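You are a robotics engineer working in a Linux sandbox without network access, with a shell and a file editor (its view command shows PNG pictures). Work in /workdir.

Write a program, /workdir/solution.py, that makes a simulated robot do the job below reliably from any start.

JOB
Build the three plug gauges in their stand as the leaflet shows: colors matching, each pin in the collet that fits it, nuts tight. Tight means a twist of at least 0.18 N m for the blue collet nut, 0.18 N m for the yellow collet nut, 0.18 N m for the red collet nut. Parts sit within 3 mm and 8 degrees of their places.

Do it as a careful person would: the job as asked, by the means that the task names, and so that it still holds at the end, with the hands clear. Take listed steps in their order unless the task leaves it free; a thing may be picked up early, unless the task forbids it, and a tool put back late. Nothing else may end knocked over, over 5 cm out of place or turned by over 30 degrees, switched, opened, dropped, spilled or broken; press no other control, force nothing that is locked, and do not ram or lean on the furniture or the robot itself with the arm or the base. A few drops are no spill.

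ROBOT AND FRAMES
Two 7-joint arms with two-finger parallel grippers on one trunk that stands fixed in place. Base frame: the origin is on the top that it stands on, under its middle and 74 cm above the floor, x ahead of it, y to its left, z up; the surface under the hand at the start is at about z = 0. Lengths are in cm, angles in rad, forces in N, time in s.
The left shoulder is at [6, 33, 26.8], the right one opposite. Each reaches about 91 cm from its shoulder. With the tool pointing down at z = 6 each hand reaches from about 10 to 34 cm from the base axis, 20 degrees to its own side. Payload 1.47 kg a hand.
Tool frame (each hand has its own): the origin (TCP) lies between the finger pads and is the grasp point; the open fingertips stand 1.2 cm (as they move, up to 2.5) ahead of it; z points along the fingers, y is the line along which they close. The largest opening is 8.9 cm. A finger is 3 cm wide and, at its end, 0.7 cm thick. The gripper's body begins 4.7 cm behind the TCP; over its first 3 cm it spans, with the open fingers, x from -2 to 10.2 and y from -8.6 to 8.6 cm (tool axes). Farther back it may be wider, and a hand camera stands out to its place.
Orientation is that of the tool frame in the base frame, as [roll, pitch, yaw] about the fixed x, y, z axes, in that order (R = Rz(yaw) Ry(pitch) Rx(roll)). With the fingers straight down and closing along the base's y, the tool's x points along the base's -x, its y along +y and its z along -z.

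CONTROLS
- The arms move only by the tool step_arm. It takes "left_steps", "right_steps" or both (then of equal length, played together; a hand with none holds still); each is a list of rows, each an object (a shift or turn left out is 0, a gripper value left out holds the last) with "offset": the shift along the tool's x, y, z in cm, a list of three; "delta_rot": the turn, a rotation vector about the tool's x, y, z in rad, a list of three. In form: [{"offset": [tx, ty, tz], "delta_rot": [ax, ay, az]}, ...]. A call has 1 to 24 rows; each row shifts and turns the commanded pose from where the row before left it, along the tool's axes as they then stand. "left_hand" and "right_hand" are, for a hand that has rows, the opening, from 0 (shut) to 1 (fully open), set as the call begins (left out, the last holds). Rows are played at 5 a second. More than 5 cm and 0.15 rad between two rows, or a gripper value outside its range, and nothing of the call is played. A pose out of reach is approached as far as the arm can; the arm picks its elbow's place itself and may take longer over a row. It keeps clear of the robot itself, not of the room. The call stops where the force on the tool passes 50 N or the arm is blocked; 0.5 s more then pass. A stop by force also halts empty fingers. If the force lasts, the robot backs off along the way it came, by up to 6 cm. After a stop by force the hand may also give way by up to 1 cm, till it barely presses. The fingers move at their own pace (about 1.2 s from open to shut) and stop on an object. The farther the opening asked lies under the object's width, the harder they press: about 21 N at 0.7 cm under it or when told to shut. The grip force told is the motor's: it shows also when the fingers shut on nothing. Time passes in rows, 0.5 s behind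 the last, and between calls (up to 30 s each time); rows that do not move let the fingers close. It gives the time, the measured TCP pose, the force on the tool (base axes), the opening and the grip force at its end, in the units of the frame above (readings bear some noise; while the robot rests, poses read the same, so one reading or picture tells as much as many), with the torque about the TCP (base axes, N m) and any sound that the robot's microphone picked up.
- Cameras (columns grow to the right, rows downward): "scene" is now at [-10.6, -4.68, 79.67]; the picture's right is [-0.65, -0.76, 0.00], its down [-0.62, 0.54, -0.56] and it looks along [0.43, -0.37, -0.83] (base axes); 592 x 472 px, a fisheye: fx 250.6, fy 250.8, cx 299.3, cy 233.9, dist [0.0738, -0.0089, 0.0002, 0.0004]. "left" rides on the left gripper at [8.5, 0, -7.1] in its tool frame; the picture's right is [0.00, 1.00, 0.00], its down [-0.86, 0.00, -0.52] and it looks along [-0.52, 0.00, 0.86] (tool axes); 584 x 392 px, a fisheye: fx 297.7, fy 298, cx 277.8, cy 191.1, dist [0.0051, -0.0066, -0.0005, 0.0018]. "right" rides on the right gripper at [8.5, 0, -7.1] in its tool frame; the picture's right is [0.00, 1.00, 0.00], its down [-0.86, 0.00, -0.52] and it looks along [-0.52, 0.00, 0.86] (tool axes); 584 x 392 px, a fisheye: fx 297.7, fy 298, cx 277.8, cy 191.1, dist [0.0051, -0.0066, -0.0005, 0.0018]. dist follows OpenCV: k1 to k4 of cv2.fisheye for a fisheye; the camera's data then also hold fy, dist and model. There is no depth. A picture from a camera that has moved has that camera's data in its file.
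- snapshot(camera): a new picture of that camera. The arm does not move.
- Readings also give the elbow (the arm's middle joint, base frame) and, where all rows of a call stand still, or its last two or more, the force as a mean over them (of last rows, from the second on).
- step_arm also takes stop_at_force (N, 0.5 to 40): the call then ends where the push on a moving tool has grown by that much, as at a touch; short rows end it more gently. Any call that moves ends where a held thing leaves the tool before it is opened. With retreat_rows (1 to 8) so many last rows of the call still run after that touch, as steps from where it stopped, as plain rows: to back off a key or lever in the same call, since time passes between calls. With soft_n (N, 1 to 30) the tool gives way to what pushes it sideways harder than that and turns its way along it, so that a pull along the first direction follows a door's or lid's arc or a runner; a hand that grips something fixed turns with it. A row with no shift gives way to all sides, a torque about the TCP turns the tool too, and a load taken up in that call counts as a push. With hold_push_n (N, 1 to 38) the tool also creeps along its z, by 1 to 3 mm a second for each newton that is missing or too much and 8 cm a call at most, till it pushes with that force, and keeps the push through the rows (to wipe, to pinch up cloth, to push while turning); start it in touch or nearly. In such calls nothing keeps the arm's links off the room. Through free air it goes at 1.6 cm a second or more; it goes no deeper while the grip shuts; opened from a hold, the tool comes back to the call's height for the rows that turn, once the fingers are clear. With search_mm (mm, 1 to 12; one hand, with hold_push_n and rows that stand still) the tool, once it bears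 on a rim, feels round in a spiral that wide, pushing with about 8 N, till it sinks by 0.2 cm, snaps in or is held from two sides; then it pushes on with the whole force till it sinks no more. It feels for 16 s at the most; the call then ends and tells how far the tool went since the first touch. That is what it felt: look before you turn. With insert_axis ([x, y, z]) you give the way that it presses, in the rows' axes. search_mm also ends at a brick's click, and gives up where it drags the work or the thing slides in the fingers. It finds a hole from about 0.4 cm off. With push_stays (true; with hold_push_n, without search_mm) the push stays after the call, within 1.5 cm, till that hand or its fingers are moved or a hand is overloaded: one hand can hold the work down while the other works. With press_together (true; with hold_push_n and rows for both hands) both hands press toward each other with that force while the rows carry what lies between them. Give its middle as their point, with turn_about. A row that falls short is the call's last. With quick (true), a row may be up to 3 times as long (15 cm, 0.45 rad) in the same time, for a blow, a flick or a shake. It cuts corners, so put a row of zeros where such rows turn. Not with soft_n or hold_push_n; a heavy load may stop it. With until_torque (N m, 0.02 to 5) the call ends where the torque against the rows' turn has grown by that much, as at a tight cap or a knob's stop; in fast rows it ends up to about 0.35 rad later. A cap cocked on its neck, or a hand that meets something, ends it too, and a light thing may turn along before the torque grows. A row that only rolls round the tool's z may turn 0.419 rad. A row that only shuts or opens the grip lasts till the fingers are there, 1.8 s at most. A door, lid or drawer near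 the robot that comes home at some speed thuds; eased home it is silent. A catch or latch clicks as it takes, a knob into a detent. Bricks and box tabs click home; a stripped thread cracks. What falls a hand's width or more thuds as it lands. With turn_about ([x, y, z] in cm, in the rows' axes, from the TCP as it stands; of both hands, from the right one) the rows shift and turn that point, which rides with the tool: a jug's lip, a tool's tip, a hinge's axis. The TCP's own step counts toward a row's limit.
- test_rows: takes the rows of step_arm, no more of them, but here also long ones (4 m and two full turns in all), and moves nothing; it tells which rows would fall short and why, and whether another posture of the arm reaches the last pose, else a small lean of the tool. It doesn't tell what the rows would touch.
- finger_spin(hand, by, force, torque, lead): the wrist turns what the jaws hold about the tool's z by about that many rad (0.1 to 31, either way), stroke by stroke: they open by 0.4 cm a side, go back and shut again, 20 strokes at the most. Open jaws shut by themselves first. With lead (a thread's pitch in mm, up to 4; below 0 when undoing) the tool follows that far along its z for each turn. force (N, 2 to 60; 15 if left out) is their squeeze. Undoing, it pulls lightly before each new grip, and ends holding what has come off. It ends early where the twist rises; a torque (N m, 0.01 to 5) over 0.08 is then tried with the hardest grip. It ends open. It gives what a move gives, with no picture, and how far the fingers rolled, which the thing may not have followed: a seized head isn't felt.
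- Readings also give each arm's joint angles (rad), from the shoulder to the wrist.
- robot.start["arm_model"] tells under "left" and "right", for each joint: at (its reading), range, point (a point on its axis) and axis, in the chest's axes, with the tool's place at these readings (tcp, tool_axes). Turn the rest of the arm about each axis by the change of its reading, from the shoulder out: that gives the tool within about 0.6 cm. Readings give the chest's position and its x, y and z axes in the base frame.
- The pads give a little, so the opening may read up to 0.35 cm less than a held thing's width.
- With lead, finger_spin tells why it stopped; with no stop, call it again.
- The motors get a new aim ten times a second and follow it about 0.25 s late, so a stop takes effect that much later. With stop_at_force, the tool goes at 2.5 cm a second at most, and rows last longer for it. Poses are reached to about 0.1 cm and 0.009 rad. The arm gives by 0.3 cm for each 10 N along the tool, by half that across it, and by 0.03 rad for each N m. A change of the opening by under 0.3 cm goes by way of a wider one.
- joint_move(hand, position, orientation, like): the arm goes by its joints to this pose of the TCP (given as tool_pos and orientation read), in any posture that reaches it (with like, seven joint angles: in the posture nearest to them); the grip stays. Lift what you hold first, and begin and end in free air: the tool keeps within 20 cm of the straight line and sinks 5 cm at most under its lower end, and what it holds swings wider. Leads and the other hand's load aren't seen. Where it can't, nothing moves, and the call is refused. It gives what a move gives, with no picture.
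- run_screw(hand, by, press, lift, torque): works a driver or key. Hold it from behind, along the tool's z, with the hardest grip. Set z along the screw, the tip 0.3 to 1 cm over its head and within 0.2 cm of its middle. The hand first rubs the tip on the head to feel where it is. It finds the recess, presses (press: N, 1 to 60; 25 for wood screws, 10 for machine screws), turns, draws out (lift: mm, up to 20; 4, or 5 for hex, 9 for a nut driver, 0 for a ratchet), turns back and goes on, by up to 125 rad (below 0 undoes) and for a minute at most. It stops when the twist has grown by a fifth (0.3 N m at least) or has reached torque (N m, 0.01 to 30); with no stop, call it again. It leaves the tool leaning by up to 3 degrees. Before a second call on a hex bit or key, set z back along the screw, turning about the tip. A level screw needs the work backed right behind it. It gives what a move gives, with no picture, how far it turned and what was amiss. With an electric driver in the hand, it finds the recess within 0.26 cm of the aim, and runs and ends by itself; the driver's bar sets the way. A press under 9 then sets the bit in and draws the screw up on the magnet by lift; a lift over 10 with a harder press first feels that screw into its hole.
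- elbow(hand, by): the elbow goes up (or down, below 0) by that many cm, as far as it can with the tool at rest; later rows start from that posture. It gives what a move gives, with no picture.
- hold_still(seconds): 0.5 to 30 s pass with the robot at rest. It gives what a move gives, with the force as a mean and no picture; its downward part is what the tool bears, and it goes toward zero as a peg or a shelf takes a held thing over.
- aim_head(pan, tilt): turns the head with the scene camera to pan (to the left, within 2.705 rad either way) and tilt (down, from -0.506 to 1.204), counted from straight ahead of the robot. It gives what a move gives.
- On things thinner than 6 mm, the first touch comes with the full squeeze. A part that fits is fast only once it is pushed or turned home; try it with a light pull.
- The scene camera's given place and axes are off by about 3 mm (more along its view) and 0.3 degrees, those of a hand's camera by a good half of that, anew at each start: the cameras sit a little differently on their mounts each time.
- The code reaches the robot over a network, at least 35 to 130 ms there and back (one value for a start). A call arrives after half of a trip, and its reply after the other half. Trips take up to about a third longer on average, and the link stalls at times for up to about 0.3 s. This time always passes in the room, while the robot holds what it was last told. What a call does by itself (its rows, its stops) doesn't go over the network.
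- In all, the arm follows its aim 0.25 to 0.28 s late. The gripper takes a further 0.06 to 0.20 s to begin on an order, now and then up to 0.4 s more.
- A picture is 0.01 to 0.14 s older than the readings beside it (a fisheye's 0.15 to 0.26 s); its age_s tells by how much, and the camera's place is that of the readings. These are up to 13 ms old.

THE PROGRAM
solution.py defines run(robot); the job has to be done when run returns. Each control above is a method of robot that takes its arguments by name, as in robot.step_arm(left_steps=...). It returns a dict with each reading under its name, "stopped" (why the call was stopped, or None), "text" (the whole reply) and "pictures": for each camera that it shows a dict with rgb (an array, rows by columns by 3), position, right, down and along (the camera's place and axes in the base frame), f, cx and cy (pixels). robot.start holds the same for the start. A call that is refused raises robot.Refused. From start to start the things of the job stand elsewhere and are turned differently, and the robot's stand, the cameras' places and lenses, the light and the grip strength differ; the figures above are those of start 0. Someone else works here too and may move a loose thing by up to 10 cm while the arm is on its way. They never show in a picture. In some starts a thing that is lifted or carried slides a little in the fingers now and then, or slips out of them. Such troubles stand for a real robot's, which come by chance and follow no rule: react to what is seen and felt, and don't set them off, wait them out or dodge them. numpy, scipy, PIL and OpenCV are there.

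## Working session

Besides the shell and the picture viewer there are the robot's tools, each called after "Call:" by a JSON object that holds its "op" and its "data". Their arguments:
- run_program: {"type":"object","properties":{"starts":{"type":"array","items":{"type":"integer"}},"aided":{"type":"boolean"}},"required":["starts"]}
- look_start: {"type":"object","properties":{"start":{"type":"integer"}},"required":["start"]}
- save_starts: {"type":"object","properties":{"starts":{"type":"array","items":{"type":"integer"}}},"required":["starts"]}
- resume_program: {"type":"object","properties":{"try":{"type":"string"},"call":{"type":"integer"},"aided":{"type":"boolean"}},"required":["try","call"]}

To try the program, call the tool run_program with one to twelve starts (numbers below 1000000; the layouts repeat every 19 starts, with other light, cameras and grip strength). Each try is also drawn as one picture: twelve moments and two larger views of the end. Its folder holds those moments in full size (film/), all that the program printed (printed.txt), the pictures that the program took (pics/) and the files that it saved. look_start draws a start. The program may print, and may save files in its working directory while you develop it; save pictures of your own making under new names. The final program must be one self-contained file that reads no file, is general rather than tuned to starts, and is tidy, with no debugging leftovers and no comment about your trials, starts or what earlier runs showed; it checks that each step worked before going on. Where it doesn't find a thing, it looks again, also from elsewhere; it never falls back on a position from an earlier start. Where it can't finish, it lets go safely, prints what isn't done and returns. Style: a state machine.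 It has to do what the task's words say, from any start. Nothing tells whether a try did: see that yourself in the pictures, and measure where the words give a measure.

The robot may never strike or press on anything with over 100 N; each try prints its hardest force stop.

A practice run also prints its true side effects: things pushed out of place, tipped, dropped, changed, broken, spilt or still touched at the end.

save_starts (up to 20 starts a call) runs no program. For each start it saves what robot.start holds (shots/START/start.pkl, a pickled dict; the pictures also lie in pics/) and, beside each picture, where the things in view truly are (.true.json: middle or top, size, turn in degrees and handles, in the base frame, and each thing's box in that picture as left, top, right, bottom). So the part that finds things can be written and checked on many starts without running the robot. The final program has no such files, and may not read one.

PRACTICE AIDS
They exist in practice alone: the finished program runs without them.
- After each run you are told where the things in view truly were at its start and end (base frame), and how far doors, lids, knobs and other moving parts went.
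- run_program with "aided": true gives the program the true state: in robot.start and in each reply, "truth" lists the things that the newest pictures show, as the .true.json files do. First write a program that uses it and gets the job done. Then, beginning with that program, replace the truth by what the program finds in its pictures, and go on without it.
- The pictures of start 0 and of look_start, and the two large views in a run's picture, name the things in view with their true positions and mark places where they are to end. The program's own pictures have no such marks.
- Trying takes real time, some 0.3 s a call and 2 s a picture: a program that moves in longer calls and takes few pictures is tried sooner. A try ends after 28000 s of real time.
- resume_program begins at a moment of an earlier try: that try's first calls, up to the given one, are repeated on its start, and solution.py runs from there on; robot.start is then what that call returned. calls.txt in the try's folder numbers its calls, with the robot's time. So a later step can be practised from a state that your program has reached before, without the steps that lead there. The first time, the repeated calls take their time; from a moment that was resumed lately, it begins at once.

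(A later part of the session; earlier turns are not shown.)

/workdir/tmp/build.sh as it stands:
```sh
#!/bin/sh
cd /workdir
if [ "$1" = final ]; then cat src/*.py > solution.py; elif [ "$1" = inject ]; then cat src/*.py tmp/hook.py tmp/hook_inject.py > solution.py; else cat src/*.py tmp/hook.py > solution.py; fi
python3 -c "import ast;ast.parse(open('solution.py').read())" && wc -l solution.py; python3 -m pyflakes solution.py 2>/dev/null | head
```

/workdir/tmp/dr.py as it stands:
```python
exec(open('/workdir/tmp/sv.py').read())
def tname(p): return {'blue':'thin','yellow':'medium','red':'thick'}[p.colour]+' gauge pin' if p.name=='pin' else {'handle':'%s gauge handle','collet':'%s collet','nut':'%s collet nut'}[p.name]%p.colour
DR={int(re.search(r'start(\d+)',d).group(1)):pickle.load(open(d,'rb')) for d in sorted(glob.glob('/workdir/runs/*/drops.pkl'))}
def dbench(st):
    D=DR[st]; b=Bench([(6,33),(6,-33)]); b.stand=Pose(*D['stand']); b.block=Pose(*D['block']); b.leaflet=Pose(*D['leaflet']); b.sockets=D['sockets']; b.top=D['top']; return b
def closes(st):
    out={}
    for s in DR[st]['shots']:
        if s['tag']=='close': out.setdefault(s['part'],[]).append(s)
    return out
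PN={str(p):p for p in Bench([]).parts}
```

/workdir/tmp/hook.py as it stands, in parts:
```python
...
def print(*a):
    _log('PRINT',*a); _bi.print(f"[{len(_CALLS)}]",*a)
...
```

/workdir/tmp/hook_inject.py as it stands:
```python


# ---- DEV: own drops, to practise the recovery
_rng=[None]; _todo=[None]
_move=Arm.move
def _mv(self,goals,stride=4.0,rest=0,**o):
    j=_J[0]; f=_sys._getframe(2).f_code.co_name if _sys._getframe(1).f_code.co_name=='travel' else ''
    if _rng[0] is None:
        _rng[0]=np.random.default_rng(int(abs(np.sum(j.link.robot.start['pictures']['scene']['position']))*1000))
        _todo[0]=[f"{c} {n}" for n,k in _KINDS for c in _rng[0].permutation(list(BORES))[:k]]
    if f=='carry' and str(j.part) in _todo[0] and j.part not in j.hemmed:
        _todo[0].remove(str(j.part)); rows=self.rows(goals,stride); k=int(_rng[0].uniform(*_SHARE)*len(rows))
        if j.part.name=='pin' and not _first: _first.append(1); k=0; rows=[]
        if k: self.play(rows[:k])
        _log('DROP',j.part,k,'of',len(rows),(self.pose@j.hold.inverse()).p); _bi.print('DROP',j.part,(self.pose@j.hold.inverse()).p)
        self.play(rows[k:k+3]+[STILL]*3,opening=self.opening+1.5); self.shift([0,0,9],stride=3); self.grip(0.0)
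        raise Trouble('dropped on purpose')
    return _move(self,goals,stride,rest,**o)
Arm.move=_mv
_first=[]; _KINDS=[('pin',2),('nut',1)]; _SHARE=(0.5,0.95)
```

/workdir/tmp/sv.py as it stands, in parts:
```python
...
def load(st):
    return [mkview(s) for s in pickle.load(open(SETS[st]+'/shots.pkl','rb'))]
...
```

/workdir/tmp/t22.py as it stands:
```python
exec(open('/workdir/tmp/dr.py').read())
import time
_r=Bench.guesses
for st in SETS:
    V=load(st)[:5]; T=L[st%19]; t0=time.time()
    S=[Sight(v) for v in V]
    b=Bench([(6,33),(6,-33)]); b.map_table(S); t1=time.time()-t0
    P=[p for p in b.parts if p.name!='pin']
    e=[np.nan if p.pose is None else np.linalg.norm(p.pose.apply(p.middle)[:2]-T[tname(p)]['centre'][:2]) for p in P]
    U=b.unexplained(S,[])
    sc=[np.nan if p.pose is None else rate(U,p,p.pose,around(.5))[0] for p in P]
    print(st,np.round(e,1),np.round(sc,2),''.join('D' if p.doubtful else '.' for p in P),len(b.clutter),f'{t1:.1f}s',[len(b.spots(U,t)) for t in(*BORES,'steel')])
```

```bash
cd /workdir && timeout 550 python3 tmp/t22.py 2>&1 | cut -c1-170
```

```text
0 [0.3 0.3 0.1 0.2 0.3 0.2 0.2 0.2 0.3] [0.92 0.93 0.96 0.99 0.97 0.98 0.98 0.94 0.96] ......... 3966 5.9s [6, 3, 4, 3]
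1 [0.3 0.2 0.2 0.1 0.2 0.1 0.3 0.2 0.1] [0.77 0.78 0.73 0.84 0.88 0.85 0.96 0.81 0.88] ......... 4152 5.9s [9, 3, 4, 5]
11 [0.2 0.3 0.4 0.4 0.1 0.1 0.1 0.2 0.2] [0.9  0.8  0.89 0.89 0.89 0.99 0.88 0.75 0.8 ] ......... 3942 6.5s [5, 3, 4, 5]
14 [0.3 0.2 0.3 0.3 0.3 0.3 0.4 0.2 0.2] [0.92 0.84 0.96 0.91 0.84 0.95 0.95 0.88 0.89] ......... 3766 5.8s [7, 3, 4, 2]
21 [0.2 0.2 0.2 0.  0.1 0.1 0.  0.1 0.1] [0.9  0.93 0.94 0.93 0.9  0.94 0.99 0.96 0.97] ......... 4464 5.8s [5, 3, 4, 4]
22 [0.2 0.2 0.5 0.1 0.  0.1 0.1 0.1 0. ] [0.81 0.9  0.74 0.94 0.78 0.83 0.95 0.88 0.95] .......D. 3776 6.6s [6, 3, 4, 3]
24 [0.2 0.4 0.4 0.3 0.3 0.3 0.3 0.3 0.2] [0.96 0.87 0.83 0.93 0.76 0.92 0.9  0.82 0.91] ......... 4734 6.7s [7, 3, 4, 6]
26 [0.1 0.2 0.3 0.1 0.2 0.1 0.2 0.2 0.3] [0.93 0.81 0.97 0.93 0.87 0.89 0.96 0.86 0.87] ......... 3868 6.4s [4, 3, 4, 4]
29 [0.1 0.2 0.1 0.2 0.1 0.1 0.2 0.  0.3] [0.97 0.84 0.94 0.97 0.91 0.98 0.95 0.9  0.88] ......... 3897 6.3s [5, 3, 4, 3]
32 [0.2 0.2 0.2 0.1 0.1 0.2 0.3 0.2 0. ] [0.97 0.87 0.94 0.97 0.9  0.98 0.94 0.93 0.97] ......... 3642 5.3s [5, 3, 4, 3]
34 [0.3 0.1 0.1 0.1 0.1 0.2 0.2 0.1 0.1] [0.86 0.91 0.95 0.96 0.92 0.96 0.93 0.96 0.99] ......... 3885 5.2s [5, 3, 4, 4]
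4 [0.2 0.4 0.4 0.2 0.2 0.3 0.3 0.2 0.2] [0.96 0.93 0.8  0.96 0.9  0.96 0.96 0.92 0.97] ......... 3696 4.8s [7, 3, 4, 4]
6 [0.1 0.1 0.1 0.1 0.1 0.2 0.3 0.2 0.3] [0.83 0.81 0.8  0.72 0.87 0.88 0.82 0.8  0.78] .......D. 3645 5.6s [6, 4, 4, 3]
8 [0.2 0.2 0.2 0.1 0.1 0.1 0.2 0.1 0.3] [1.   0.96 0.96 0.98 0.96 0.97 0.93 0.95 0.99] ......... 3847 4.9s [5, 3, 4, 3]
12 [0.1 0.6 0.1 0.1 0.1 0.1 0.1 0.1 0. ] [0.92 0.83 0.94 0.96 0.88 0.92 0.94 0.86 0.92] ......... 3925 5.4s [7, 3, 4, 3]
16 [0.  0.2 0.2 0.1 0.2 0.1 0.2 0.  0. ] [0.91 0.88 0.94 0.96 0.92 0.95 0.97 0.9  0.94] ......... 4664 5.1s [4, 3, 4, 3]
18 [0.2 0.1 0.1 0.2 0.1 0.  0.4 0.3 0.1] [0.96 0.91 0.94 0.96 0.94 0.96 0.86 0.82 0.86] ......... 3857 5.4s [5, 3, 4, 3]
28 [0.1 0.7 0.4 0.3 0.3 0.2 0.1 0.2 0.1] [0.9  0.73 0.8  0.85 0.78 0.84 0.85 0.84 0.89] .D....... 3614 6.3s [4, 3, 4, 4]
36 [0.2 0.1 0.1 0.3 0.1 0.  0.2 0.1 0.1] [0.92 0.9  0.9  0.98 0.9  0.94 0.97 0.92 0.94] ......... 4280 4.9s [5, 3, 4, 5]
```

```bash
cd /workdir && cp -r src old/src_v8 && tmp/build.sh && cat tmp/hook.py | head -70; cat tmp/lg.sh
```

```text
2089 solution.py


# ---- DEV HOOK
import sys as _sys, pickle as _pickle, traceback as _tb, builtins as _bi
np.set_printoptions(precision=2,suppress=True,linewidth=200)
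_LOG=[]; _SUP=[]; _CALLS=[]; _J=[None]; _TRUTH={}
def _log(*a): _LOG.append(f"[{len(_CALLS)}] "+' '.join(str(x) for x in a))
def print(*a):
    _log('PRINT',*a); _bi.print(f"[{len(_CALLS)}]",*a)
def _tname(p): return {'blue':'thin','yellow':'medium','red':'thick'}[p.colour]+' gauge pin' if p.name=='pin' else {'handle':'%s gauge handle','collet':'%s collet','nut':'%s collet nut'}[p.name]%p.colour
_STATES={}
def _pp(p): return None if p is None else (p.p.copy(),p.R.copy())
def _dump(j):
    b=j.bench; f=_sys._getframe(2); stack=[]
    while f: stack.append(f.f_code.co_name); f=f.f_back
    return dict(stand=_pp(b.stand),block=_pp(b.block),leaflet=_pp(b.leaflet),sockets=dict(b.sockets),holes=dict(b.holes),clutter=b.clutter,top=b.top,
        parts=[(_pp(p.pose),p.seated,p.held,p.doubtful) for p in b.parts],part=j.part and str(j.part),hold=_pp(j.hold),mounts={a.name:_pp(a.mount) for a in j.arms},
        stack=[n for n in stack if hasattr(Job,n)],readings={k:v for k,v in j.link.readings.items() if k not in('pictures','text','truth')})
_lc=Link.__call__
def _call(self,control,**k):
    try: r=_lc(self,control,**k)
    except Trouble as t:
        _CALLS.append((control,k,str(t))); raise
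    _CALLS.append((control,k,dict(r,pictures={n:{a:b for a,b in p.items() if a!='rgb'} for n,p in (r.get('pictures') or {}).items()})))
    j=_J[0]
    if r.get('sound') or 'thud' in r['text'] or 'heard' in r['text']: _log('   SOUND',[l for l in r['text'].split('\n') if 'thud' in l or 'sound' in l or 'heard' in l])
    if control=='snapshot':
        _STATES[len(_CALLS)]=_dump(j)
        T={t['name']:t for t in r.get('truth') or []}
        for n,t in T.items():
            o=_TRUTH.get(n)
            if o and np.linalg.norm(np.subtract(o['centre'],t['centre']))>.25 and not (j.part and n==_tname(j.part) and j.part.held): _log('   MOVED',n,o['centre'],t['centre'],t['yaw'],t['tilt'])
            _TRUTH[n]=t
        if j.part and _tname(j.part) in T:
            t=T[_tname(j.part)]; s=''
            if j.part.held:
                P=j.arm.pose@j.hold.inverse(); s=f"heldoff {j.arm.pose.R.T@(np.array(t['centre'])-P.apply([0,0,j.part.height/2+.03]))}"
            _log('   true',t['centre'],t['yaw'],'tilt',t['tilt'],s)
    elif control!='test_rows' and j and j.arm:
        n=j.arm.name; o={a:b for a,b in k.items() if not a.endswith('_steps') and a!='insert_axis'}
        extra={a:b for a,b in r.items() if not a.startswith(('left','right','chest','head','text','truth','pictures','stop','t'))}
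        if o or r['stopped'] or extra: _log('  ',control,o,r.get(n+'_tool_pos'),'F',r.get(n+'_ft_force'),'o',r.get(n+'_opening'),r.get(n+'_finger_force'),(r['stopped'] or '')[:150],extra or '')
    elif control=='test_rows' and 'every row is in reach' not in r['text']: _log('   test',r['text'][:130])
    return r
Link.__call__=_call
_fi=Fit.__init__
def _fit(self,*a,**k):
    _fi(self,*a,**k); f=_sys._getframe(1); _SUP.append(self.support)
    while f.f_code.co_name in('fit_on_table','fit_part','<listcomp>','<genexpr>'): f=f.f_back
    if f.f_code.co_name not in('fit_block','find_stand','best_fit','refine','identify','rated','measure_hold','find_pin','fitted'): _log('   fit',f.f_code.co_name,self.x,f'sup {self.support:.2f} seen {self.seen:.2f}')
Fit.__init__=_fit
_bf=best_fit
def best_fit(*a,**k):
    f=_bf(*a,**k); _log('   best',_sys._getframe(1).f_code.co_name,f.x,f'sup {f.support:.2f}'); return f
import time as _time
def _desc(part):
    p=part.pose
    return 'None' if p is None else f"{p.apply(part.middle)} yaw {np.degrees(p.yaw if standing(p) else heading(p)):.0f} tilt {np.degrees(np.arccos(np.clip(p.R[2,2],-1,1))):.0f}"
def _wrapb(name):
    f=getattr(Bench,name)
    def g(self,*a,**k):
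        r=f(self,*a,**k)
        part=[x for x in a if isinstance(x,Part)]
        if name=='find_parts': _log('   find_parts doubtful',[str(p) for p in self.parts if p.doubtful])
        else: _log('  ',name,r,_desc(part[0]) if part else '')
        return r
    setattr(Bench,name,g)
for _n in 'refine identify in_gauge find_parts find_block find_pin'.split(): _wrapb(_n)
def _state(name):
    f=getattr(Job,name)
#!/bin/sh
# lg.sh RUN from to
f=$(ls -d /workdir/runs/*$1 | tail -1)/log.txt
awk -v a=$2 -v b=$3 '{n=substr($1,2)+0; if(n>=a&&n<=b) print}' $f | sed -e "s/'position.*'like[^}]*//" -e 's/\([0-9]\.[0-9][0-9][0-9]\)[0-9]*/\1/g' -e 's/; the commanded.*//' -e 's/hand would fall short//' -e 's/the force on the tool changed by as much as was asked/TOUCH/' | grep -v "fit rated\|find_parts\|aim_head\|hold_still\|joint_move\|_hand.: 1.0\|find_block\|step_arm {} .*stops so" | cut -c1-${W:-170}
```

Call:
{"op": "run_program", "data": {"starts": [140,141,142,143,144,145,146,147,148,149,150,151], "aided": true}}

```text
start 140: the program ran to its end; ended at 1005 s after 559 calls; force stops 0; side effects: none; picture: runs/026_start140/film.png
truly, at the start (base frame, cm): blue gauge handle middle [19.6, 26.5, 4.1], turned -155.0 degrees; blue collet middle [20.3, 4.3, 1.5], turned -145.0 degrees; thin gauge pin middle [43.3, -23.3, 3.7], turned -79.0 degrees; yellow gauge handle middle [16.3, -0.3, 4.1], turned -14.0 degrees; yellow collet middle [35.7, 12.6, 1.5], turned 50.0 degrees; medium gauge pin middle [41.5, -14.4, 3.7], turned -79.0 degrees; red gauge handle middle [27.9, 26.3, 4.1], turned -144.0 degrees; red collet middle [43.9, 4.9, 1.5], turned 10.0 degrees; thick gauge pin middle [42.4, -18.8, 3.7], turned -79.0 degrees; blue collet nut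 middle [31.9, -24.7, 1.2], turned 124.0 degrees; yellow collet nut middle [13.2, -7.1, 1.2], turned 22.0 degrees; red collet nut middle [42.5, -5.6, 1.2], turned 57.0 degrees; leaflet middle [59.8, 2.1, 13.3], turned -90.0 degrees; pin block middle [42.4, -18.8, 1.3], turned -79.0 degrees; mug middle [62.5, 40.0, 4.8], turned 50.0 degrees
truly, at the end (base frame, cm): blue gauge handle middle [26.5, 3.0, 5.3], turned -151.0 degrees; blue collet middle [26.5, 3.0, 8.8], turned -151.0 degrees; thin gauge pin middle [26.6, 3.0, 10.4], turned 165.0 degrees; yellow gauge handle middle [26.5, -5.0, 5.3], turned -31.0 degrees; yellow collet middle [26.5, -5.0, 8.8], turned 57.0 degrees; medium gauge pin middle [26.5, -5.0, 10.4], turned -11.0 degrees; red gauge handle middle [26.5, -13.0, 5.3], turned -91.0 degrees; red collet middle [26.5, -13.0, 8.8], turned 157.0 degrees; thick gauge pin middle [26.5, -13.0, 10.4], turned 145.0 degrees; blue collet nut middle [26.5, 3.0, 9.5], turned 152.0 degrees; yellow collet nut middle [26.5, -5.0, 9.5], turned 78.0 degrees; red collet nut middle [26.5, -13.0, 9.5], turned -51.0 degrees; pin block middle [42.3, -18.9, 1.3], turned -79.0 degrees; mug middle [62.5, 40.0, 4.8], turned 50.0 degrees
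[109] carry (yellow handle): the right arm did not get there (stopped in row 2 (right hand): the held thing left the tool; the commanded pose is now the measured one)
[559] All three gauges are built and their nuts are tight.
[559] t 1005.0 cpu 61

start 141: the program ran to its end; ended at 952 s after 552 calls; force stops 0; side effects: none; picture: runs/026_start141/film.png
truly, at the start (base frame, cm): blue gauge handle middle [29.8, 1.3, 4.1], turned 20.0 degrees; blue collet middle [23.8, 15.8, 1.5], turned 136.0 degrees; thin gauge pin middle [30.7, -39.0, 3.7], turned -115.0 degrees; yellow gauge handle middle [32.2, 8.1, 4.1], turned -173.0 degrees; yellow collet middle [21.7, 10.0, 1.5], turned 35.0 degrees; medium gauge pin middle [34.4, -30.9, 3.7], turned -115.0 degrees; red gauge handle middle [9.5, 15.3, 4.1], turned -149.0 degrees; red collet middle [31.3, -10.9, 1.5], turned 127.0 degrees; thick gauge pin middle [32.5, -35.0, 3.7], turned -115.0 degrees; blue collet nut middle [37.0, -11.1, 1.2], turned 38.0 degrees; yellow collet nut middle [32.6, -19.0, 1.2], turned 138.0 degrees; red collet nut middle [16.7, -38.6, 1.2], turned -112.0 degrees; leaflet middle [53.7, -14.2, 13.3], turned -87.0 degrees; mug middle [57.5, 35.0, 4.8], turned 50.0 degrees; pin block middle [32.5, -35.0, 1.3], turned -115.0 degrees
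truly, at the end (base frame, cm): blue gauge handle middle [21.5, -2.0, 5.3], turned -29.0 degrees; blue collet middle [21.5, -2.0, 8.8], turned -76.0 degrees; thin gauge pin middle [21.5, -2.0, 10.4], turned -163.0 degrees; yellow gauge handle middle [21.5, -10.0, 5.3], turned -91.0 degrees; yellow collet middle [21.5, -10.0, 8.8], turned 30.0 degrees; medium gauge pin middle [21.5, -10.0, 10.4], turned -171.0 degrees; red gauge handle middle [21.5, -18.0, 5.3], turned -30.0 degrees; red collet middle [21.5, -18.0, 8.8], turned 119.0 degrees; thick gauge pin middle [21.5, -18.0, 10.4], turned -120.0 degrees; blue collet nut middle [21.5, -2.0, 9.5], turned -169.0 degrees; yellow collet nut middle [21.5, -10.0, 9.5], turned -110.0 degrees; red collet nut middle [21.5, -18.0, 9.5], turned -101.0 degrees; pin block middle [32.5, -35.0, 1.3], turned -115.0 degrees; mug middle [57.5, 35.0, 4.8], turned 50.0 degrees; calculator middle [56.5, -52.0, 1.0], turned -104.0 degrees
[552] All three gauges are built and their nuts are tight.
[552] t 952.1 cpu 64

start 142: the program ran to its end; ended at 975 s after 556 calls; force stops 0; side effects: none; picture: runs/026_start142/film.png
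truly, at the start (base frame, cm): blue gauge handle middle [32.5, 17.4, 4.1], turned -13.0 degrees; blue collet middle [19.5, 18.9, 1.5], turned -153.0 degrees; thin gauge pin middle [25.5, -36.1, 3.7], turned -96.0 degrees; yellow gauge handle middle [40.4, -4.1, 4.1], turned -89.0 degrees; yellow collet middle [6.0, 22.4, 1.5], turned -31.0 degrees; medium gauge pin middle [26.4, -27.1, 3.7], turned -96.0 degrees; red gauge handle middle [22.0, 27.0, 4.1], turned -29.0 degrees; red collet middle [30.6, 9.8, 1.5], turned -60.0 degrees; thick gauge pin middle [25.9, -31.6, 3.7], turned -96.0 degrees; blue collet nut middle [39.4, -37.0, 1.2], turned -54.0 degrees; yellow collet nut middle [38.5, -14.8, 1.2], turned 60.0 degrees; red collet nut middle [16.5, -21.2, 1.2], turned -15.0 degrees; leaflet middle [54.5, -6.2, 13.3], turned -89.0 degrees; pin block middle [25.9, -31.6, 1.3], turned -96.0 degrees; mug middle [57.5, 45.0, 4.8], turned 50.0 degrees; calculator middle [56.5, -42.0, 1.0], turned -104.0 degrees
truly, at the end (base frame, cm): blue gauge handle middle [21.5, 8.0, 5.3], turned -30.0 degrees; blue collet middle [21.5, 8.0, 8.8], turned -150.0 degrees; thin gauge pin middle [21.5, 8.0, 10.4], turned 16.0 degrees; yellow gauge handle middle [21.5, 0.0, 5.3], turned -32.0 degrees; medium gauge pin middle [21.5, 0.0, 10.4], turned 166.0 degrees; red gauge handle middle [21.5, -8.0, 5.3], turned 29.0 degrees; thick gauge pin middle [21.5, -8.0, 10.4], turned 85.0 degrees; blue collet nut middle [21.5, 8.0, 9.5], turned -142.0 degrees; yellow collet nut middle [21.5, 0.0, 9.5], turned -69.0 degrees; red collet nut middle [21.5, -8.0, 9.5], turned 47.0 degrees; pin block middle [26.0, -31.7, 1.3], turned -96.0 degrees; mug middle [57.5, 45.0, 4.8], turned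 50.0 degrees; calculator middle [56.5, -42.0, 1.0], turned -104.0 degrees
[556] All three gauges are built and their nuts are tight.
[556] t 974.6 cpu 59

start 143: the program ran to its end; ended at 978 s after 553 calls; force stops 0; side effects: none; picture: runs/026_start143/film.png
truly, at the start (base frame, cm): blue gauge handle middle [30.4, 23.9, 4.1], turned -26.0 degrees; blue collet middle [34.9, 6.0, 1.5], turned -93.0 degrees; thin gauge pin middle [29.0, -34.2, 3.7], turned -115.0 degrees; yellow gauge handle middle [14.6, 12.7, 4.1], turned -57.0 degrees; yellow collet middle [14.3, 17.5, 1.5], turned 38.0 degrees; medium gauge pin middle [32.8, -26.0, 3.7], turned -115.0 degrees; red gauge handle middle [28.9, 13.8, 4.1], turned 107.0 degrees; red collet middle [38.4, 26.2, 1.5], turned 125.0 degrees; thick gauge pin middle [30.9, -30.1, 3.7], turned -115.0 degrees; blue collet nut middle [40.2, -23.5, 1.2], turned 53.0 degrees; yellow collet nut middle [36.4, -12.9, 1.2], turned -20.0 degrees; red collet nut middle [25.6, -47.7, 1.2], turned 91.0 degrees; mug middle [62.5, 40.0, 4.8], turned 50.0 degrees; leaflet middle [60.3, 0.8, 13.3], turned -91.0 degrees; pin block middle [30.9, -30.1, 1.3], turned -115.0 degrees
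truly, at the end (base frame, cm): blue gauge handle middle [26.5, 3.0, 5.3], turned -32.0 degrees; blue collet middle [26.5, 3.0, 8.8], turned -91.0 degrees; thin gauge pin middle [26.5, 3.0, 10.4], turned 12.0 degrees; yellow gauge handle middle [26.5, -5.0, 5.3], turned -90.0 degrees; yellow collet middle [26.5, -5.0, 8.8], turned 29.0 degrees; medium gauge pin middle [26.5, -5.0, 10.4], turned -170.0 degrees; red gauge handle middle [26.5, -13.0, 5.3], turned 149.0 degrees; red collet middle [26.5, -13.0, 8.8], turned 122.0 degrees; thick gauge pin middle [26.5, -13.0, 10.4], turned -122.0 degrees; blue collet nut middle [26.5, 3.0, 9.5], turned -7.0 degrees; yellow collet nut middle [26.5, -5.0, 9.5], turned 5.0 degrees; red collet nut middle [26.5, -13.0, 9.5], turned 114.0 degrees; pin block middle [30.8, -30.0, 1.3], turned -116.0 degrees; mug middle [62.5, 40.0, 4.8], turned 50.0 degrees
[307] grasp (blue pin): the right arm did not get there (stopped in row 7 (right hand): the held thing left the tool; the commanded pose is now the measured one)
[553] All three gauges are built and their nuts are tight.
[553] t 978.0 cpu 51

start 144: the program ran to its end; ended at 1186 s after 704 calls; force stops 0; side effects: none; picture: runs/026_start144/film.png
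truly, at the start (base frame, cm): blue gauge handle middle [34.9, 43.6, 4.1], turned 96.0 degrees; blue collet middle [44.2, 18.7, 1.5], turned 100.0 degrees; thin gauge pin middle [27.1, -24.6, 3.7], turned -101.0 degrees; yellow gauge handle middle [38.2, 4.5, 4.1], turned -144.0 degrees; medium gauge pin middle [28.8, -15.8, 3.7], turned -101.0 degrees; red gauge handle middle [15.4, 13.1, 4.1], turned 167.0 degrees; thick gauge pin middle [27.9, -20.2, 3.7], turned -101.0 degrees; blue collet nut middle [34.9, -36.3, 1.2], turned -146.0 degrees; yellow collet nut middle [34.0, -4.7, 1.2], turned -112.0 degrees; red collet nut middle [36.1, 11.1, 1.2], turned -72.0 degrees; mug middle [62.5, 50.0, 4.8], turned 50.0 degrees; pin block middle [27.9, -20.2, 1.3], turned -101.0 degrees; leaflet middle [59.5, 14.2, 13.3], turned -85.0 degrees; calculator middle [61.5, -37.0, 1.0], turned -104.0 degrees
truly, at the end (base frame, cm): blue gauge handle middle [26.5, 13.0, 5.3], turned 88.0 degrees; blue collet middle [26.5, 13.0, 8.8], turned -114.0 degrees; thin gauge pin middle [26.5, 13.0, 10.4], turned 11.0 degrees; yellow gauge handle middle [26.5, 5.0, 5.3], turned -89.0 degrees; yellow collet middle [26.5, 5.0, 8.8], turned -90.0 degrees; medium gauge pin middle [26.5, 5.0, 10.4], turned 15.0 degrees; red gauge handle middle [26.5, -3.0, 5.3], turned 148.0 degrees; red collet middle [26.5, -3.0, 8.8], turned -89.0 degrees; thick gauge pin middle [26.5, -3.1, 10.4], turned 103.0 degrees; blue collet nut middle [26.5, 13.0, 9.5], turned -112.0 degrees; yellow collet nut middle [26.5, 5.0, 9.5], turned -79.0 degrees; red collet nut middle [26.5, -3.0, 9.5], turned -49.0 degrees; pin block middle [27.9, -20.1, 1.3], turned -101.0 degrees; mug middle [62.5, 50.0,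 4.8], turned 50.0 degrees
[265] carry (red collet): the left arm did not get there (stopped in row 11 (left hand): the held thing left the tool; the commanded pose is now the measured one)
[373] insert (red collet): the left arm did not get there (out of reach)
[384] survey: the left arm did not get there (out of reach)
[704] All three gauges are built and their nuts are tight.
[704] t 1186.4 cpu 79

start 145: the program ran to its end; ended at 997 s after 543 calls; force stops 0; side effects: none; picture: runs/026_start145/film.png
truly, at the start (base frame, cm): blue gauge handle middle [22.2, 31.7, 4.1], turned -166.0 degrees; blue collet middle [15.1, 16.2, 1.5], turned -15.0 degrees; thin gauge pin middle [37.5, -23.5, 3.7], turned -119.0 degrees; yellow gauge handle middle [38.7, 10.3, 4.1], turned -57.0 degrees; yellow collet middle [27.6, 26.8, 1.5], turned 61.0 degrees; medium gauge pin middle [41.8, -15.6, 3.7], turned -119.0 degrees; red gauge handle middle [37.9, -0.1, 4.1], turned 27.0 degrees; red collet middle [31.6, 10.5, 1.5], turned -111.0 degrees; thick gauge pin middle [39.7, -19.5, 3.7], turned -119.0 degrees; blue collet nut middle [36.5, -40.7, 1.2], turned -123.0 degrees; yellow collet nut middle [36.7, -5.9, 1.2], turned -35.0 degrees; red collet nut middle [25.3, -35.2, 1.2], turned -94.0 degrees; pin block middle [39.7, -19.5, 1.3], turned -119.0 degrees; leaflet middle [59.9, 5.7, 13.3], turned -88.0 degrees
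truly, at the end (base frame, cm): blue gauge handle middle [26.5, 3.0, 5.3], turned 28.0 degrees; blue collet middle [26.5, 3.0, 8.8], turned -15.0 degrees; thin gauge pin middle [26.5, 3.0, 10.4], turned -165.0 degrees; yellow gauge handle middle [26.5, -5.0, 5.3], turned -90.0 degrees; yellow collet middle [26.5, -5.0, 8.8], turned 61.0 degrees; medium gauge pin middle [26.5, -5.0, 10.4], turned 177.0 degrees; red gauge handle middle [26.5, -13.0, 5.3], turned -30.0 degrees; red collet middle [26.5, -13.0, 8.8], turned 30.0 degrees; thick gauge pin middle [26.5, -13.0, 10.4], turned -122.0 degrees; blue collet nut middle [26.5, 3.0, 9.5], turned -10.0 degrees; yellow collet nut middle [26.5, -5.0, 9.5], turned 79.0 degrees; red collet nut middle [26.5, -13.0, 9.5], turned -144.0 degrees; pin block middle [39.6, -19.5, 1.3], turned -119.0 degrees; mug middle [62.5, 40.0, 4.8], turned 50.0 degrees
[543] All three gauges are built and their nuts are tight.
[543] t 997.3 cpu 56

start 146: the program ran to its end; ended at 988 s after 562 calls; force stops 0; side effects: none; picture: runs/026_start146/film.png
truly, at the start (base frame, cm): blue gauge handle middle [36.4, 0.7, 4.1], turned -159.0 degrees; blue collet middle [13.7, 25.6, 1.5], turned -145.0 degrees; thin gauge pin middle [33.2, -29.1, 3.7], turned -108.0 degrees; yellow gauge handle middle [42.7, 41.7, 4.1], turned -92.0 degrees; yellow collet middle [41.3, 32.6, 1.5], turned -9.0 degrees; medium gauge pin middle [35.9, -20.6, 3.7], turned -108.0 degrees; red gauge handle middle [31.7, 33.5, 4.1], turned -140.0 degrees; red collet middle [45.4, 16.5, 1.5], turned 59.0 degrees; thick gauge pin middle [34.5, -24.9, 3.7], turned -108.0 degrees; blue collet nut middle [39.1, 9.4, 1.2], turned -167.0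 degrees; yellow collet nut middle [7.0, -10.1, 1.2], turned -27.0 degrees; red collet nut middle [16.6, -23.6, 1.2], turned -11.0 degrees; leaflet middle [59.9, 4.3, 13.3], turned -85.0 degrees; mug middle [62.5, 50.0, 4.8], turned 50.0 degrees; pin block middle [34.5, -24.9, 1.3], turned -108.0 degrees
truly, at the end (base frame, cm): blue gauge handle middle [26.5, 13.0, 5.3], turned -152.0 degrees; blue collet middle [26.5, 13.0, 8.8], turned 84.0 degrees; thin gauge pin middle [26.5, 13.0, 10.4], turned -164.0 degrees; yellow gauge handle middle [26.5, 5.0, 5.3], turned -150.0 degrees; medium gauge pin middle [26.6, 5.0, 10.4], turned -165.0 degrees; red gauge handle middle [26.5, -3.0, 5.3], turned 149.0 degrees; thick gauge pin middle [26.5, -3.0, 10.4], turned -106.0 degrees; blue collet nut middle [26.5, 13.0, 9.5], turned 79.0 degrees; yellow collet nut middle [26.5, 5.0, 9.5], turned 43.0 degrees; red collet nut middle [26.5, -3.0, 9.5], turned -80.0 degrees; pin block middle [34.6, -24.8, 1.3], turned -108.0 degrees; mug middle [62.5, 50.0, 4.8], turned 50.0 degrees
[562] All three gauges are built and their nuts are tight.
[562] t 988.4 cpu 63

start 147: the program ran to its end; ended at 1018 s after 570 calls; force stops 0; side effects: none; picture: runs/026_start147/film.png
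truly, at the start (base frame, cm): blue gauge handle middle [27.3, 16.7, 4.1], turned -55.0 degrees; blue collet middle [19.2, 37.4, 1.5], turned -135.0 degrees; thin gauge pin middle [26.5, -25.3, 3.7], turned -83.0 degrees; yellow gauge handle middle [8.6, 10.4, 4.1], turned 112.0 degrees; yellow collet middle [36.8, 32.6, 1.5], turned -73.0 degrees; medium gauge pin middle [25.4, -16.3, 3.7], turned -83.0 degrees; red gauge handle middle [34.4, 18.1, 4.1], turned 100.0 degrees; red collet middle [22.2, 50.8, 1.5], turned 130.0 degrees; thick gauge pin middle [26.0, -20.8, 3.7], turned -83.0 degrees; blue collet nut middle [21.8, 10.2, 1.2], turned 134.0 degrees; yellow collet nut middle [28.2, 7.0, 1.2], turned 31.0 degrees; red collet nut middle [14.9, -24.1, 1.2], turned 163.0 degrees; mug middle [52.5, 55.0, 4.8], turned 50.0 degrees; leaflet middle [48.6, 5.7, 13.3], turned -90.0 degrees
truly, at the end (base frame, cm): blue gauge handle middle [16.5, 18.0, 5.3], turned 150.0 degrees; blue collet middle [16.5, 18.0, 8.8], turned -166.0 degrees; thin gauge pin middle [16.5, 18.0, 10.4], turned 166.0 degrees; yellow gauge handle middle [16.5, 10.0, 5.3], turned -151.0 degrees; medium gauge pin middle [16.5, 9.9, 10.4], turned 167.0 degrees; red gauge handle middle [16.5, 2.0, 5.3], turned 29.0 degrees; thick gauge pin middle [16.5, 2.0, 10.4], turned -61.0 degrees; blue collet nut middle [16.5, 18.0, 9.5], turned 141.0 degrees; yellow collet nut middle [16.5, 10.0, 9.5], turned 159.0 degrees; red collet nut middle [16.5, 2.0, 9.5], turned 55.0 degrees; mug middle [52.5, 55.0, 4.8], turned 50.0 degrees; pin block middle [25.9, -20.8, 1.3], turned -83.0 degrees; calculator middle [51.5, -32.0, 1.0], turned -104.0 degrees
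[570] All three gauges are built and their nuts are tight.
[570] t 1018.3 cpu 62

start 148: the program ran to its end; ended at 966 s after 548 calls; force stops 0; side effects: none; picture: runs/026_start148/film.png
truly, at the start (base frame, cm): blue gauge handle middle [13.6, 20.2, 4.1], turned -162.0 degrees; blue collet middle [20.7, 7.3, 1.5], turned 64.0 degrees; thin gauge pin middle [23.1, -32.0, 3.7], turned -111.0 degrees; yellow gauge handle middle [33.1, 24.0, 4.1], turned -7.0 degrees; yellow collet middle [20.2, 24.2, 1.5], turned 81.0 degrees; medium gauge pin middle [26.3, -23.5, 3.7], turned -111.0 degrees; red gauge handle middle [19.3, 17.3, 4.1], turned 36.0 degrees; red collet middle [44.6, 3.1, 1.5], turned -103.0 degrees; thick gauge pin middle [24.7, -27.7, 3.7], turned -111.0 degrees; blue collet nut middle [43.0, -7.7, 1.2], turned 70.0 degrees; yellow collet nut middle [54.6, -22.5, 1.2], turned -32.0 degrees; red collet nut middle [47.0, -26.1, 1.2], turned -73.0 degrees; leaflet middle [57.8, 10.8, 13.3], turned -89.0 degrees; mug middle [62.5, 45.0, 4.8], turned 50.0 degrees
truly, at the end (base frame, cm): blue gauge handle middle [26.5, 8.0, 5.3], turned 30.0 degrees; blue collet middle [26.5, 8.0, 8.8], turned -120.0 degrees; thin gauge pin middle [26.5, 8.0, 10.4], turned 90.0 degrees; yellow gauge handle middle [26.5, 0.0, 5.3], turned -91.0 degrees; yellow collet middle [26.5, 0.0, 8.8], turned 89.0 degrees; medium gauge pin middle [26.5, 0.0, 10.4], turned -158.0 degrees; red gauge handle middle [26.5, -8.0, 5.3], turned 149.0 degrees; red collet middle [26.5, -8.0, 8.8], turned 74.0 degrees; thick gauge pin middle [26.5, -8.0, 10.4], turned -106.0 degrees; blue collet nut middle [26.5, 8.0, 9.5], turned -156.0 degrees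; yellow collet nut middle [26.5, 0.0, 9.5], turned 86.0 degrees; red collet nut middle [26.5, -8.0, 9.5], turned 44.0 degrees; pin block middle [24.6, -27.8, 1.3], turned -111.0 degrees; mug middle [62.5, 45.0, 4.8], turned 50.0 degrees
[548] All three gauges are built and their nuts are tight.
[548] t 966.1 cpu 63

start 149: the program ran to its end; ended at 1010 s after 568 calls; force stops 0; side effects: none; picture: runs/026_start149/film.png
truly, at the start (base frame, cm): blue gauge handle middle [5.3, -8.2, 4.1], turned 37.0 degrees; blue collet middle [9.6, 9.3, 1.5], turned -164.0 degrees; thin gauge pin middle [36.6, -53.4, 3.7], turned -78.0 degrees; yellow gauge handle middle [37.6, -27.9, 4.1], turned -171.0 degrees; yellow collet middle [41.9, -20.6, 1.5], turned 46.0 degrees; medium gauge pin middle [34.7, -44.7, 3.7], turned -78.0 degrees; red gauge handle middle [28.5, 0.9, 4.1], turned 134.0 degrees; red collet middle [36.8, 1.3, 1.5], turned -21.0 degrees; thick gauge pin middle [35.7, -49.0, 3.7], turned -78.0 degrees; blue collet nut middle [26.7, -43.2, 1.2], turned -121.0 degrees; yellow collet nut middle [41.5, -63.2, 1.2], turned -164.0 degrees; red collet nut middle [25.4, -66.4, 1.2], turned -119.0 degrees; leaflet middle [57.8, -24.5, 13.3], turned -83.0 degrees; pin block middle [35.7, -49.0, 1.3], turned -78.0 degrees; mug middle [62.5, 20.0, 4.8], turned 50.0 degrees
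truly, at the end (base frame, cm): blue gauge handle middle [26.5, -17.0, 5.3], turned 89.0 degrees; blue collet middle [26.5, -16.9, 8.8], turned 179.0 degrees; thin gauge pin middle [26.5, -16.9, 10.4], turned -12.0 degrees; yellow gauge handle middle [26.5, -25.0, 5.3], turned 87.0 degrees; yellow collet middle [26.5, -25.0, 8.8], turned -114.0 degrees; medium gauge pin middle [26.5, -25.0, 10.4], turned -16.0 degrees; red gauge handle middle [26.5, -33.0, 5.3], turned 29.0 degrees; red collet middle [26.5, -32.9, 8.8], turned -33.0 degrees; thick gauge pin middle [26.5, -32.9, 10.4], turned -80.0 degrees; blue collet nut middle [26.5, -17.0, 9.5], turned -8.0 degrees; yellow collet nut middle [26.5, -25.0, 9.5], turned 35.0 degrees; red collet nut middle [26.5, -33.0, 9.5], turned 173.0 degrees; pin block middle [35.6, -49.1, 1.3], turned -77.0 degrees; leaflet middle [57.8, -24.5, 13.3], turned -83.0 degrees
[80] carry (blue handle): it does not sit in the fingers as it should
[568] All three gauges are built and their nuts are tight.
[568] t 1010.1 cpu 52

start 150: the program ran to its end; ended at 933 s after 497 calls; force stops 0; side effects: none; picture: runs/026_start150/film.png
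truly, at the start (base frame, cm): blue gauge handle middle [12.1, 12.1, 4.1], turned 34.0 degrees; blue collet middle [40.7, -9.8, 1.5], turned -113.0 degrees; thin gauge pin middle [34.5, -43.6, 3.7], turned -53.0 degrees; yellow gauge handle middle [39.0, 3.3, 4.1], turned -153.0 degrees; yellow collet middle [18.1, 7.8, 1.5], turned -153.0 degrees; medium gauge pin middle [29.1, -36.4, 3.7], turned -53.0 degrees; red gauge handle middle [12.0, -5.4, 4.1], turned -167.0 degrees; red collet middle [28.5, 4.9, 1.5], turned 83.0 degrees; thick gauge pin middle [31.8, -40.0, 3.7], turned -53.0 degrees; blue collet nut middle [35.7, -18.1, 1.2], turned 161.0 degrees; yellow collet nut middle [16.3, -14.9, 1.2], turned 31.0 degrees; red collet nut middle [39.6, -2.9, 1.2], turned 109.0 degrees; pin block middle [31.8, -40.0, 1.3], turned -53.0 degrees; leaflet middle [59.6, -10.6, 13.3], turned -92.0 degrees; mug middle [62.5, 30.0, 4.8], turned 50.0 degrees
truly, at the end (base frame, cm): blue gauge handle middle [26.5, -7.0, 5.3], turned 28.0 degrees; blue collet middle [26.5, -7.0, 8.8], turned 89.0 degrees; thin gauge pin middle [26.5, -7.0, 10.4], turned -15.0 degrees; yellow gauge handle middle [26.5, -15.0, 5.3], turned -93.0 degrees; medium gauge pin middle [26.5, -15.0, 10.4], turned -19.0 degrees; red gauge handle middle [26.5, -23.0, 5.3], turned -92.0 degrees; red collet middle [26.5, -22.9, 8.8], turned 88.0 degrees; thick gauge pin middle [26.5, -22.9, 10.4], turned -61.0 degrees; blue collet nut middle [26.5, -7.0, 9.5], turned 108.0 degrees; yellow collet nut middle [26.5, -15.0, 9.5], turned -115.0 degrees; red collet nut middle [26.5, -23.0, 9.5], turned -18.0 degrees; pin block middle [31.8, -40.0, 1.3], turned -53.0 degrees
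[497] All three gauges are built and their nuts are tight.
[497] t 932.6 cpu 47

start 151: the program ran to its end; ended at 992 s after 531 calls; force stops 0; side effects: none; picture: runs/026_start151/film.png
truly, at the start (base frame, cm): blue gauge handle middle [34.9, -1.0, 4.1], turned -143.0 degrees; blue collet middle [44.7, 2.5, 1.5], turned 111.0 degrees; thin gauge pin middle [40.0, -25.3, 3.7], turned -89.0 degrees; yellow gauge handle middle [44.0, 35.0, 4.1], turned -69.0 degrees; yellow collet middle [19.7, 33.4, 1.5], turned -13.0 degrees; medium gauge pin middle [39.8, -16.3, 3.7], turned -89.0 degrees; red gauge handle middle [32.5, 33.4, 4.1], turned -64.0 degrees; red collet middle [39.4, 33.3, 1.5], turned -15.0 degrees; thick gauge pin middle [39.9, -20.8, 3.7], turned -89.0 degrees; blue collet nut middle [20.3, -29.0, 1.2], turned -43.0 degrees; yellow collet nut middle [32.4, -12.6, 1.2], turned 71.0 degrees; red collet nut middle [38.2, -8.4, 1.2], turned -72.0 degrees; leaflet middle [59.8, 2.2, 13.3], turned -96.0 degrees; mug middle [62.5, 50.0, 4.8], turned 50.0 degrees; pin block middle [39.9, -20.8, 1.3], turned -89.0 degrees
truly, at the end (base frame, cm): blue gauge handle middle [26.5, 13.0, 5.3], turned -150.0 degrees; thin gauge pin middle [26.5, 13.1, 10.4], turned 165.0 degrees; yellow gauge handle middle [26.5, 5.0, 5.3], turned -32.0 degrees; medium gauge pin middle [26.5, 5.0, 10.4], turned 161.0 degrees; red gauge handle middle [26.5, -3.0, 5.3], turned -31.0 degrees; thick gauge pin middle [26.6, -3.0, 10.4], turned 134.0 degrees; blue collet nut middle [26.5, 13.0, 9.5], turned -22.0 degrees; yellow collet nut middle [26.5, 5.0, 9.5], turned 105.0 degrees; red collet nut middle [26.5, -3.0, 9.5], turned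 174.0 degrees; pin block middle [39.9, -20.8, 1.3], turned -89.0 degrees; mug middle [62.5, 50.0, 4.8], turned 50.0 degrees
[531] All three gauges are built and their nuts are tight.
[531] t 992.0 cpu 61
```

```bash
cd /workdir; W=200 tmp/lg.sh 026_start144 345 420 | head -90
```

```text
[346]    step_arm {'left_hand': 0.434} [37.33, 27.91, 15.0] F [0.9, 0.1, 0.4] o 3.82 0.0  
[346]    plan left [37.23 27.76  2.92] yaw 3.11 lean -0.25 hold [0.   1.81 2.8 ] 1.20 cpu 5.0
[348]    true [36.1, 27.8, 1.0] -95.0 tilt 83 
[348]    refine 0.909 [36.1  27.77  0.96] yaw -2 tilt 83
[351]    true [36.1, 27.8, 1.0] -95.0 tilt 83 
[351]    refine 0.910 [36.08 27.78  0.96] yaw -2 tilt 83
[351] GRASP red collet left t=490.8
[353]    step_arm {'stop_at_force': 6} [37.22, 27.85, 2.81] F [0.0, 0.0, -0.6] o 3.82 0.2  
[355]    step_arm {'left_hand': 0.0} [37.23, 27.73, 2.94] F [-0.7, 0.2, 0.1] o 2.09 28.1  
[357] CARRY red collet left t=499.8
[359]    true [35.9, 27.8, 4.2] -95.0 tilt 83 heldoff [-0.03 -0.04 -0.02]
[359]    hold [0.   1.79 2.84] lean 1.203 [0.18 0.21 0.15 0.16 0.06 0.14 0.06 0.11]
[360]    test left : row 10, 11, 12 (row 10: the arm would meet the robot's body; short by 0.1 cm and 0.279 rad; another po
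[363]    step_arm {'stop_at_force': 8} [24.87, -4.0, 13.86] F [-0.2, 0.5, 0.6] o 2.09 28.0  
[363] INSERT red collet left t=509.1
[365]    true [26.5, -3.1, 12.5] -84.0 tilt 0 heldoff [0.03 0.03 0.04]
[365]    hold [0.01 1.79 2.83] lean 1.208 [0.33 0.26 0.35 0.28 0.29 0.25 0.26 0.22]
[365]    fit aim [-0.03 -0.01] sup 0.88 seen 0.47
[369]    step_arm {'stop_at_force': 4} [24.85, -3.9, 11.69] F [0.4, -0.2, 0.1] o 2.09 28.0  
[370]    step_arm {'left_hand': 0.437} [24.85, -3.9, 11.68] F [0.1, -0.8, -0.2] o 3.85 0.1  
[373] PRINT insert (red collet): the left arm did not get there (out of reach)
[373] RECOVER red collet left t=519.9
[374] SURVEY red collet left t=520.7
[375]    test left : row 1, 2 (row 1: the arm would meet the other arm; short by 1.0 cm and 0.0 rad; another posture of the
[376]    test left : row 1 (row 1: the arm would meet the other arm; short by 16.1 cm and 0.0 rad; another posture of the a
[377]    test left : row 1, 2 (row 1: the arm would meet the other arm; short by 1.0 cm and 0.0 rad; another posture of the
[378]    test left : row 1 (row 1: the arm would meet the other arm; short by 16.1 cm and 0.0 rad; another posture of the a
[379]    test left : row 1, 2 (row 1: the arm would meet the other arm; short by 4.9 cm and 0.0 rad; another posture of the
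[380]    test left : row 1 (row 1: the arm would meet the other arm; short by 16.8 cm and 0.0 rad; another posture of the a
[381]    test left : row 1, 2 (row 1: the arm would meet the other arm; short by 14.9 cm and 0.0 rad; another posture of th
[382]    test left : row 1 (row 1: the arm would meet the other arm; short by 17.8 cm and 0.0 rad; another posture of the a
[384] PRINT survey: the left arm did not get there (out of reach)
[384] RECOVER  left t=524.1
[385] SURVEY  left t=525.9
[392]    MOVED red collet [26.5, -3.1, 12.5] [26.5, -3.0, 8.9] -90.0 0
[408]    fit map_table [-0.2  -0.17 -0.01] sup 0.50 seen 0.43
[420]    fit map_table [-0.29 -0.15 -0.02] sup 0.45 seen 0.50
```

```bash
cd /workdir && W=200 tmp/lg.sh 026_start149 68 105 | head -60
```

```text
[68]    true [5.3, -8.2, 4.1] 37.0 tilt 0 
[68]    refine 0.985 [ 5.32 -8.16  4.1 ] yaw 8 tilt 0
[71]    true [5.3, -8.2, 4.1] 37.0 tilt 0 
[71]    refine 0.774 [ 5.32 -8.17  4.1 ] yaw 8 tilt 0
[71] GRASP blue handle left t=117.5
[73]    step_arm {'stop_at_force': 6} [5.23, -8.24, 6.14] F [0.3, -0.3, 0.6] o 4.21 0.0  
[76]    step_arm {'left_hand': 0.0} [5.33, -8.2, 6.17] F [-0.4, -0.2, 0.0] o 2.4 28.5  
[78] CARRY blue handle left t=128.3
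[80]    true [5.5, -8.3, 4.3] 49.0 tilt 1 heldoff [ 0.2  -0.02  3.14]
[80] PRINT carry (blue handle): it does not sit in the fingers as it should
[80] RECOVER blue handle left t=129.2
[81] SET_DOWN blue handle left t=132.0
[84]    step_arm {'stop_at_force': 8} [22.15, 11.9, 9.47] F [0.2, -0.1, -0.4] o 2.14 28.0  
[85]    step_arm {'stop_at_force': 3} [22.17, 11.92, 9.25] F [-0.4, -0.1, -0.6] o 2.14 27.8 stopped in row 3 (left hand): TOUCH
[86]    step_arm {'stop_at_force': 3} [22.11, 11.9, 9.24] F [-0.5, 0.3, 2.0] o 2.14 28.1 stopped in row 2 (left hand): TOUCH
[87]    step_arm {'left_hand': 0.442} [22.11, 11.9, 9.24] F [0.1, -0.5, 0.1] o 3.96 0.2  
[90] EXAMINE blue handle left t=147.0
[92]    step_arm {'left_hand': 0.674} [17.32, 11.92, 16.89] F [0.4, 0.4, 0.7] o 5.96 0.0  
[93]    step_arm {'left_hand': 0.674} [17.06, 11.95, 17.0] F [-0.3, 0.1, -0.6] o 6.0 0.2  
[95]    MOVED blue gauge handle [5.5, -8.3, 4.3] [22.2, 11.9, 4.1] 102.0 0
[95]    true [22.2, 11.9, 4.1] 102.0 tilt 0 
[97]    step_arm {'left_hand': 0.674} [26.49, 12.01, 16.94] F [0.4, -0.7, -0.1] o 5.94 0.1  
[98]    step_arm {'left_hand': 0.674} [26.91, 12.03, 16.91] F [-0.2, 0.3, -0.8] o 5.94 0.1  
[100]    true [22.2, 11.9, 4.1] 102.0 tilt 0 
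[102]    step_arm {'left_hand': 0.674} [22.11, 6.88, 17.09] F [0.3, 0.3, 0.3] o 5.94 0.0  
[104]    true [22.2, 11.9, 4.1] 102.0 tilt 0 
[104]    identify True [22.2  11.93  4.1 ] yaw 11 tilt 0
[104] APPROACH blue handle left t=167.0
```

```bash
cd /workdir && cat > tmp/t100.py <<'E'
import pickle,numpy as np
np.set_printoptions(precision=2,suppress=True,linewidth=200)
C=pickle.load(open('runs/026_start144/calls.pkl','rb'))
for i in list(range(359,393)):
    c,k,r=C[i-1]
    if isinstance(r,str): print(i,c,'REFUSED',r[:200]); continue
    n=len(k.get('left_steps') or k.get('right_steps') or [])
    if c=='test_rows': print(i,c,n,r['text'][:260].replace('\n',' '))
    elif c!='snapshot': print(i,c,n,[a for a in k if a.endswith('steps')],r['left_tool_pos'],r['left_orientation'],np.array(r['left_joint angles']),r['left_elbow'],r['right_tool_pos'],r['stopped'],[l[:250] for l in r['text'].split('\n') if 'short' in l])
E
python3 tmp/t100.py | cut -c1-420
```

```text
Traceback (most recent call last):
  File "/workdir/tmp/t100.py", line 5, in <module>
    c,k,r=C[i-1]
          ~^^^^^
IndexError: tuple index out of range
```

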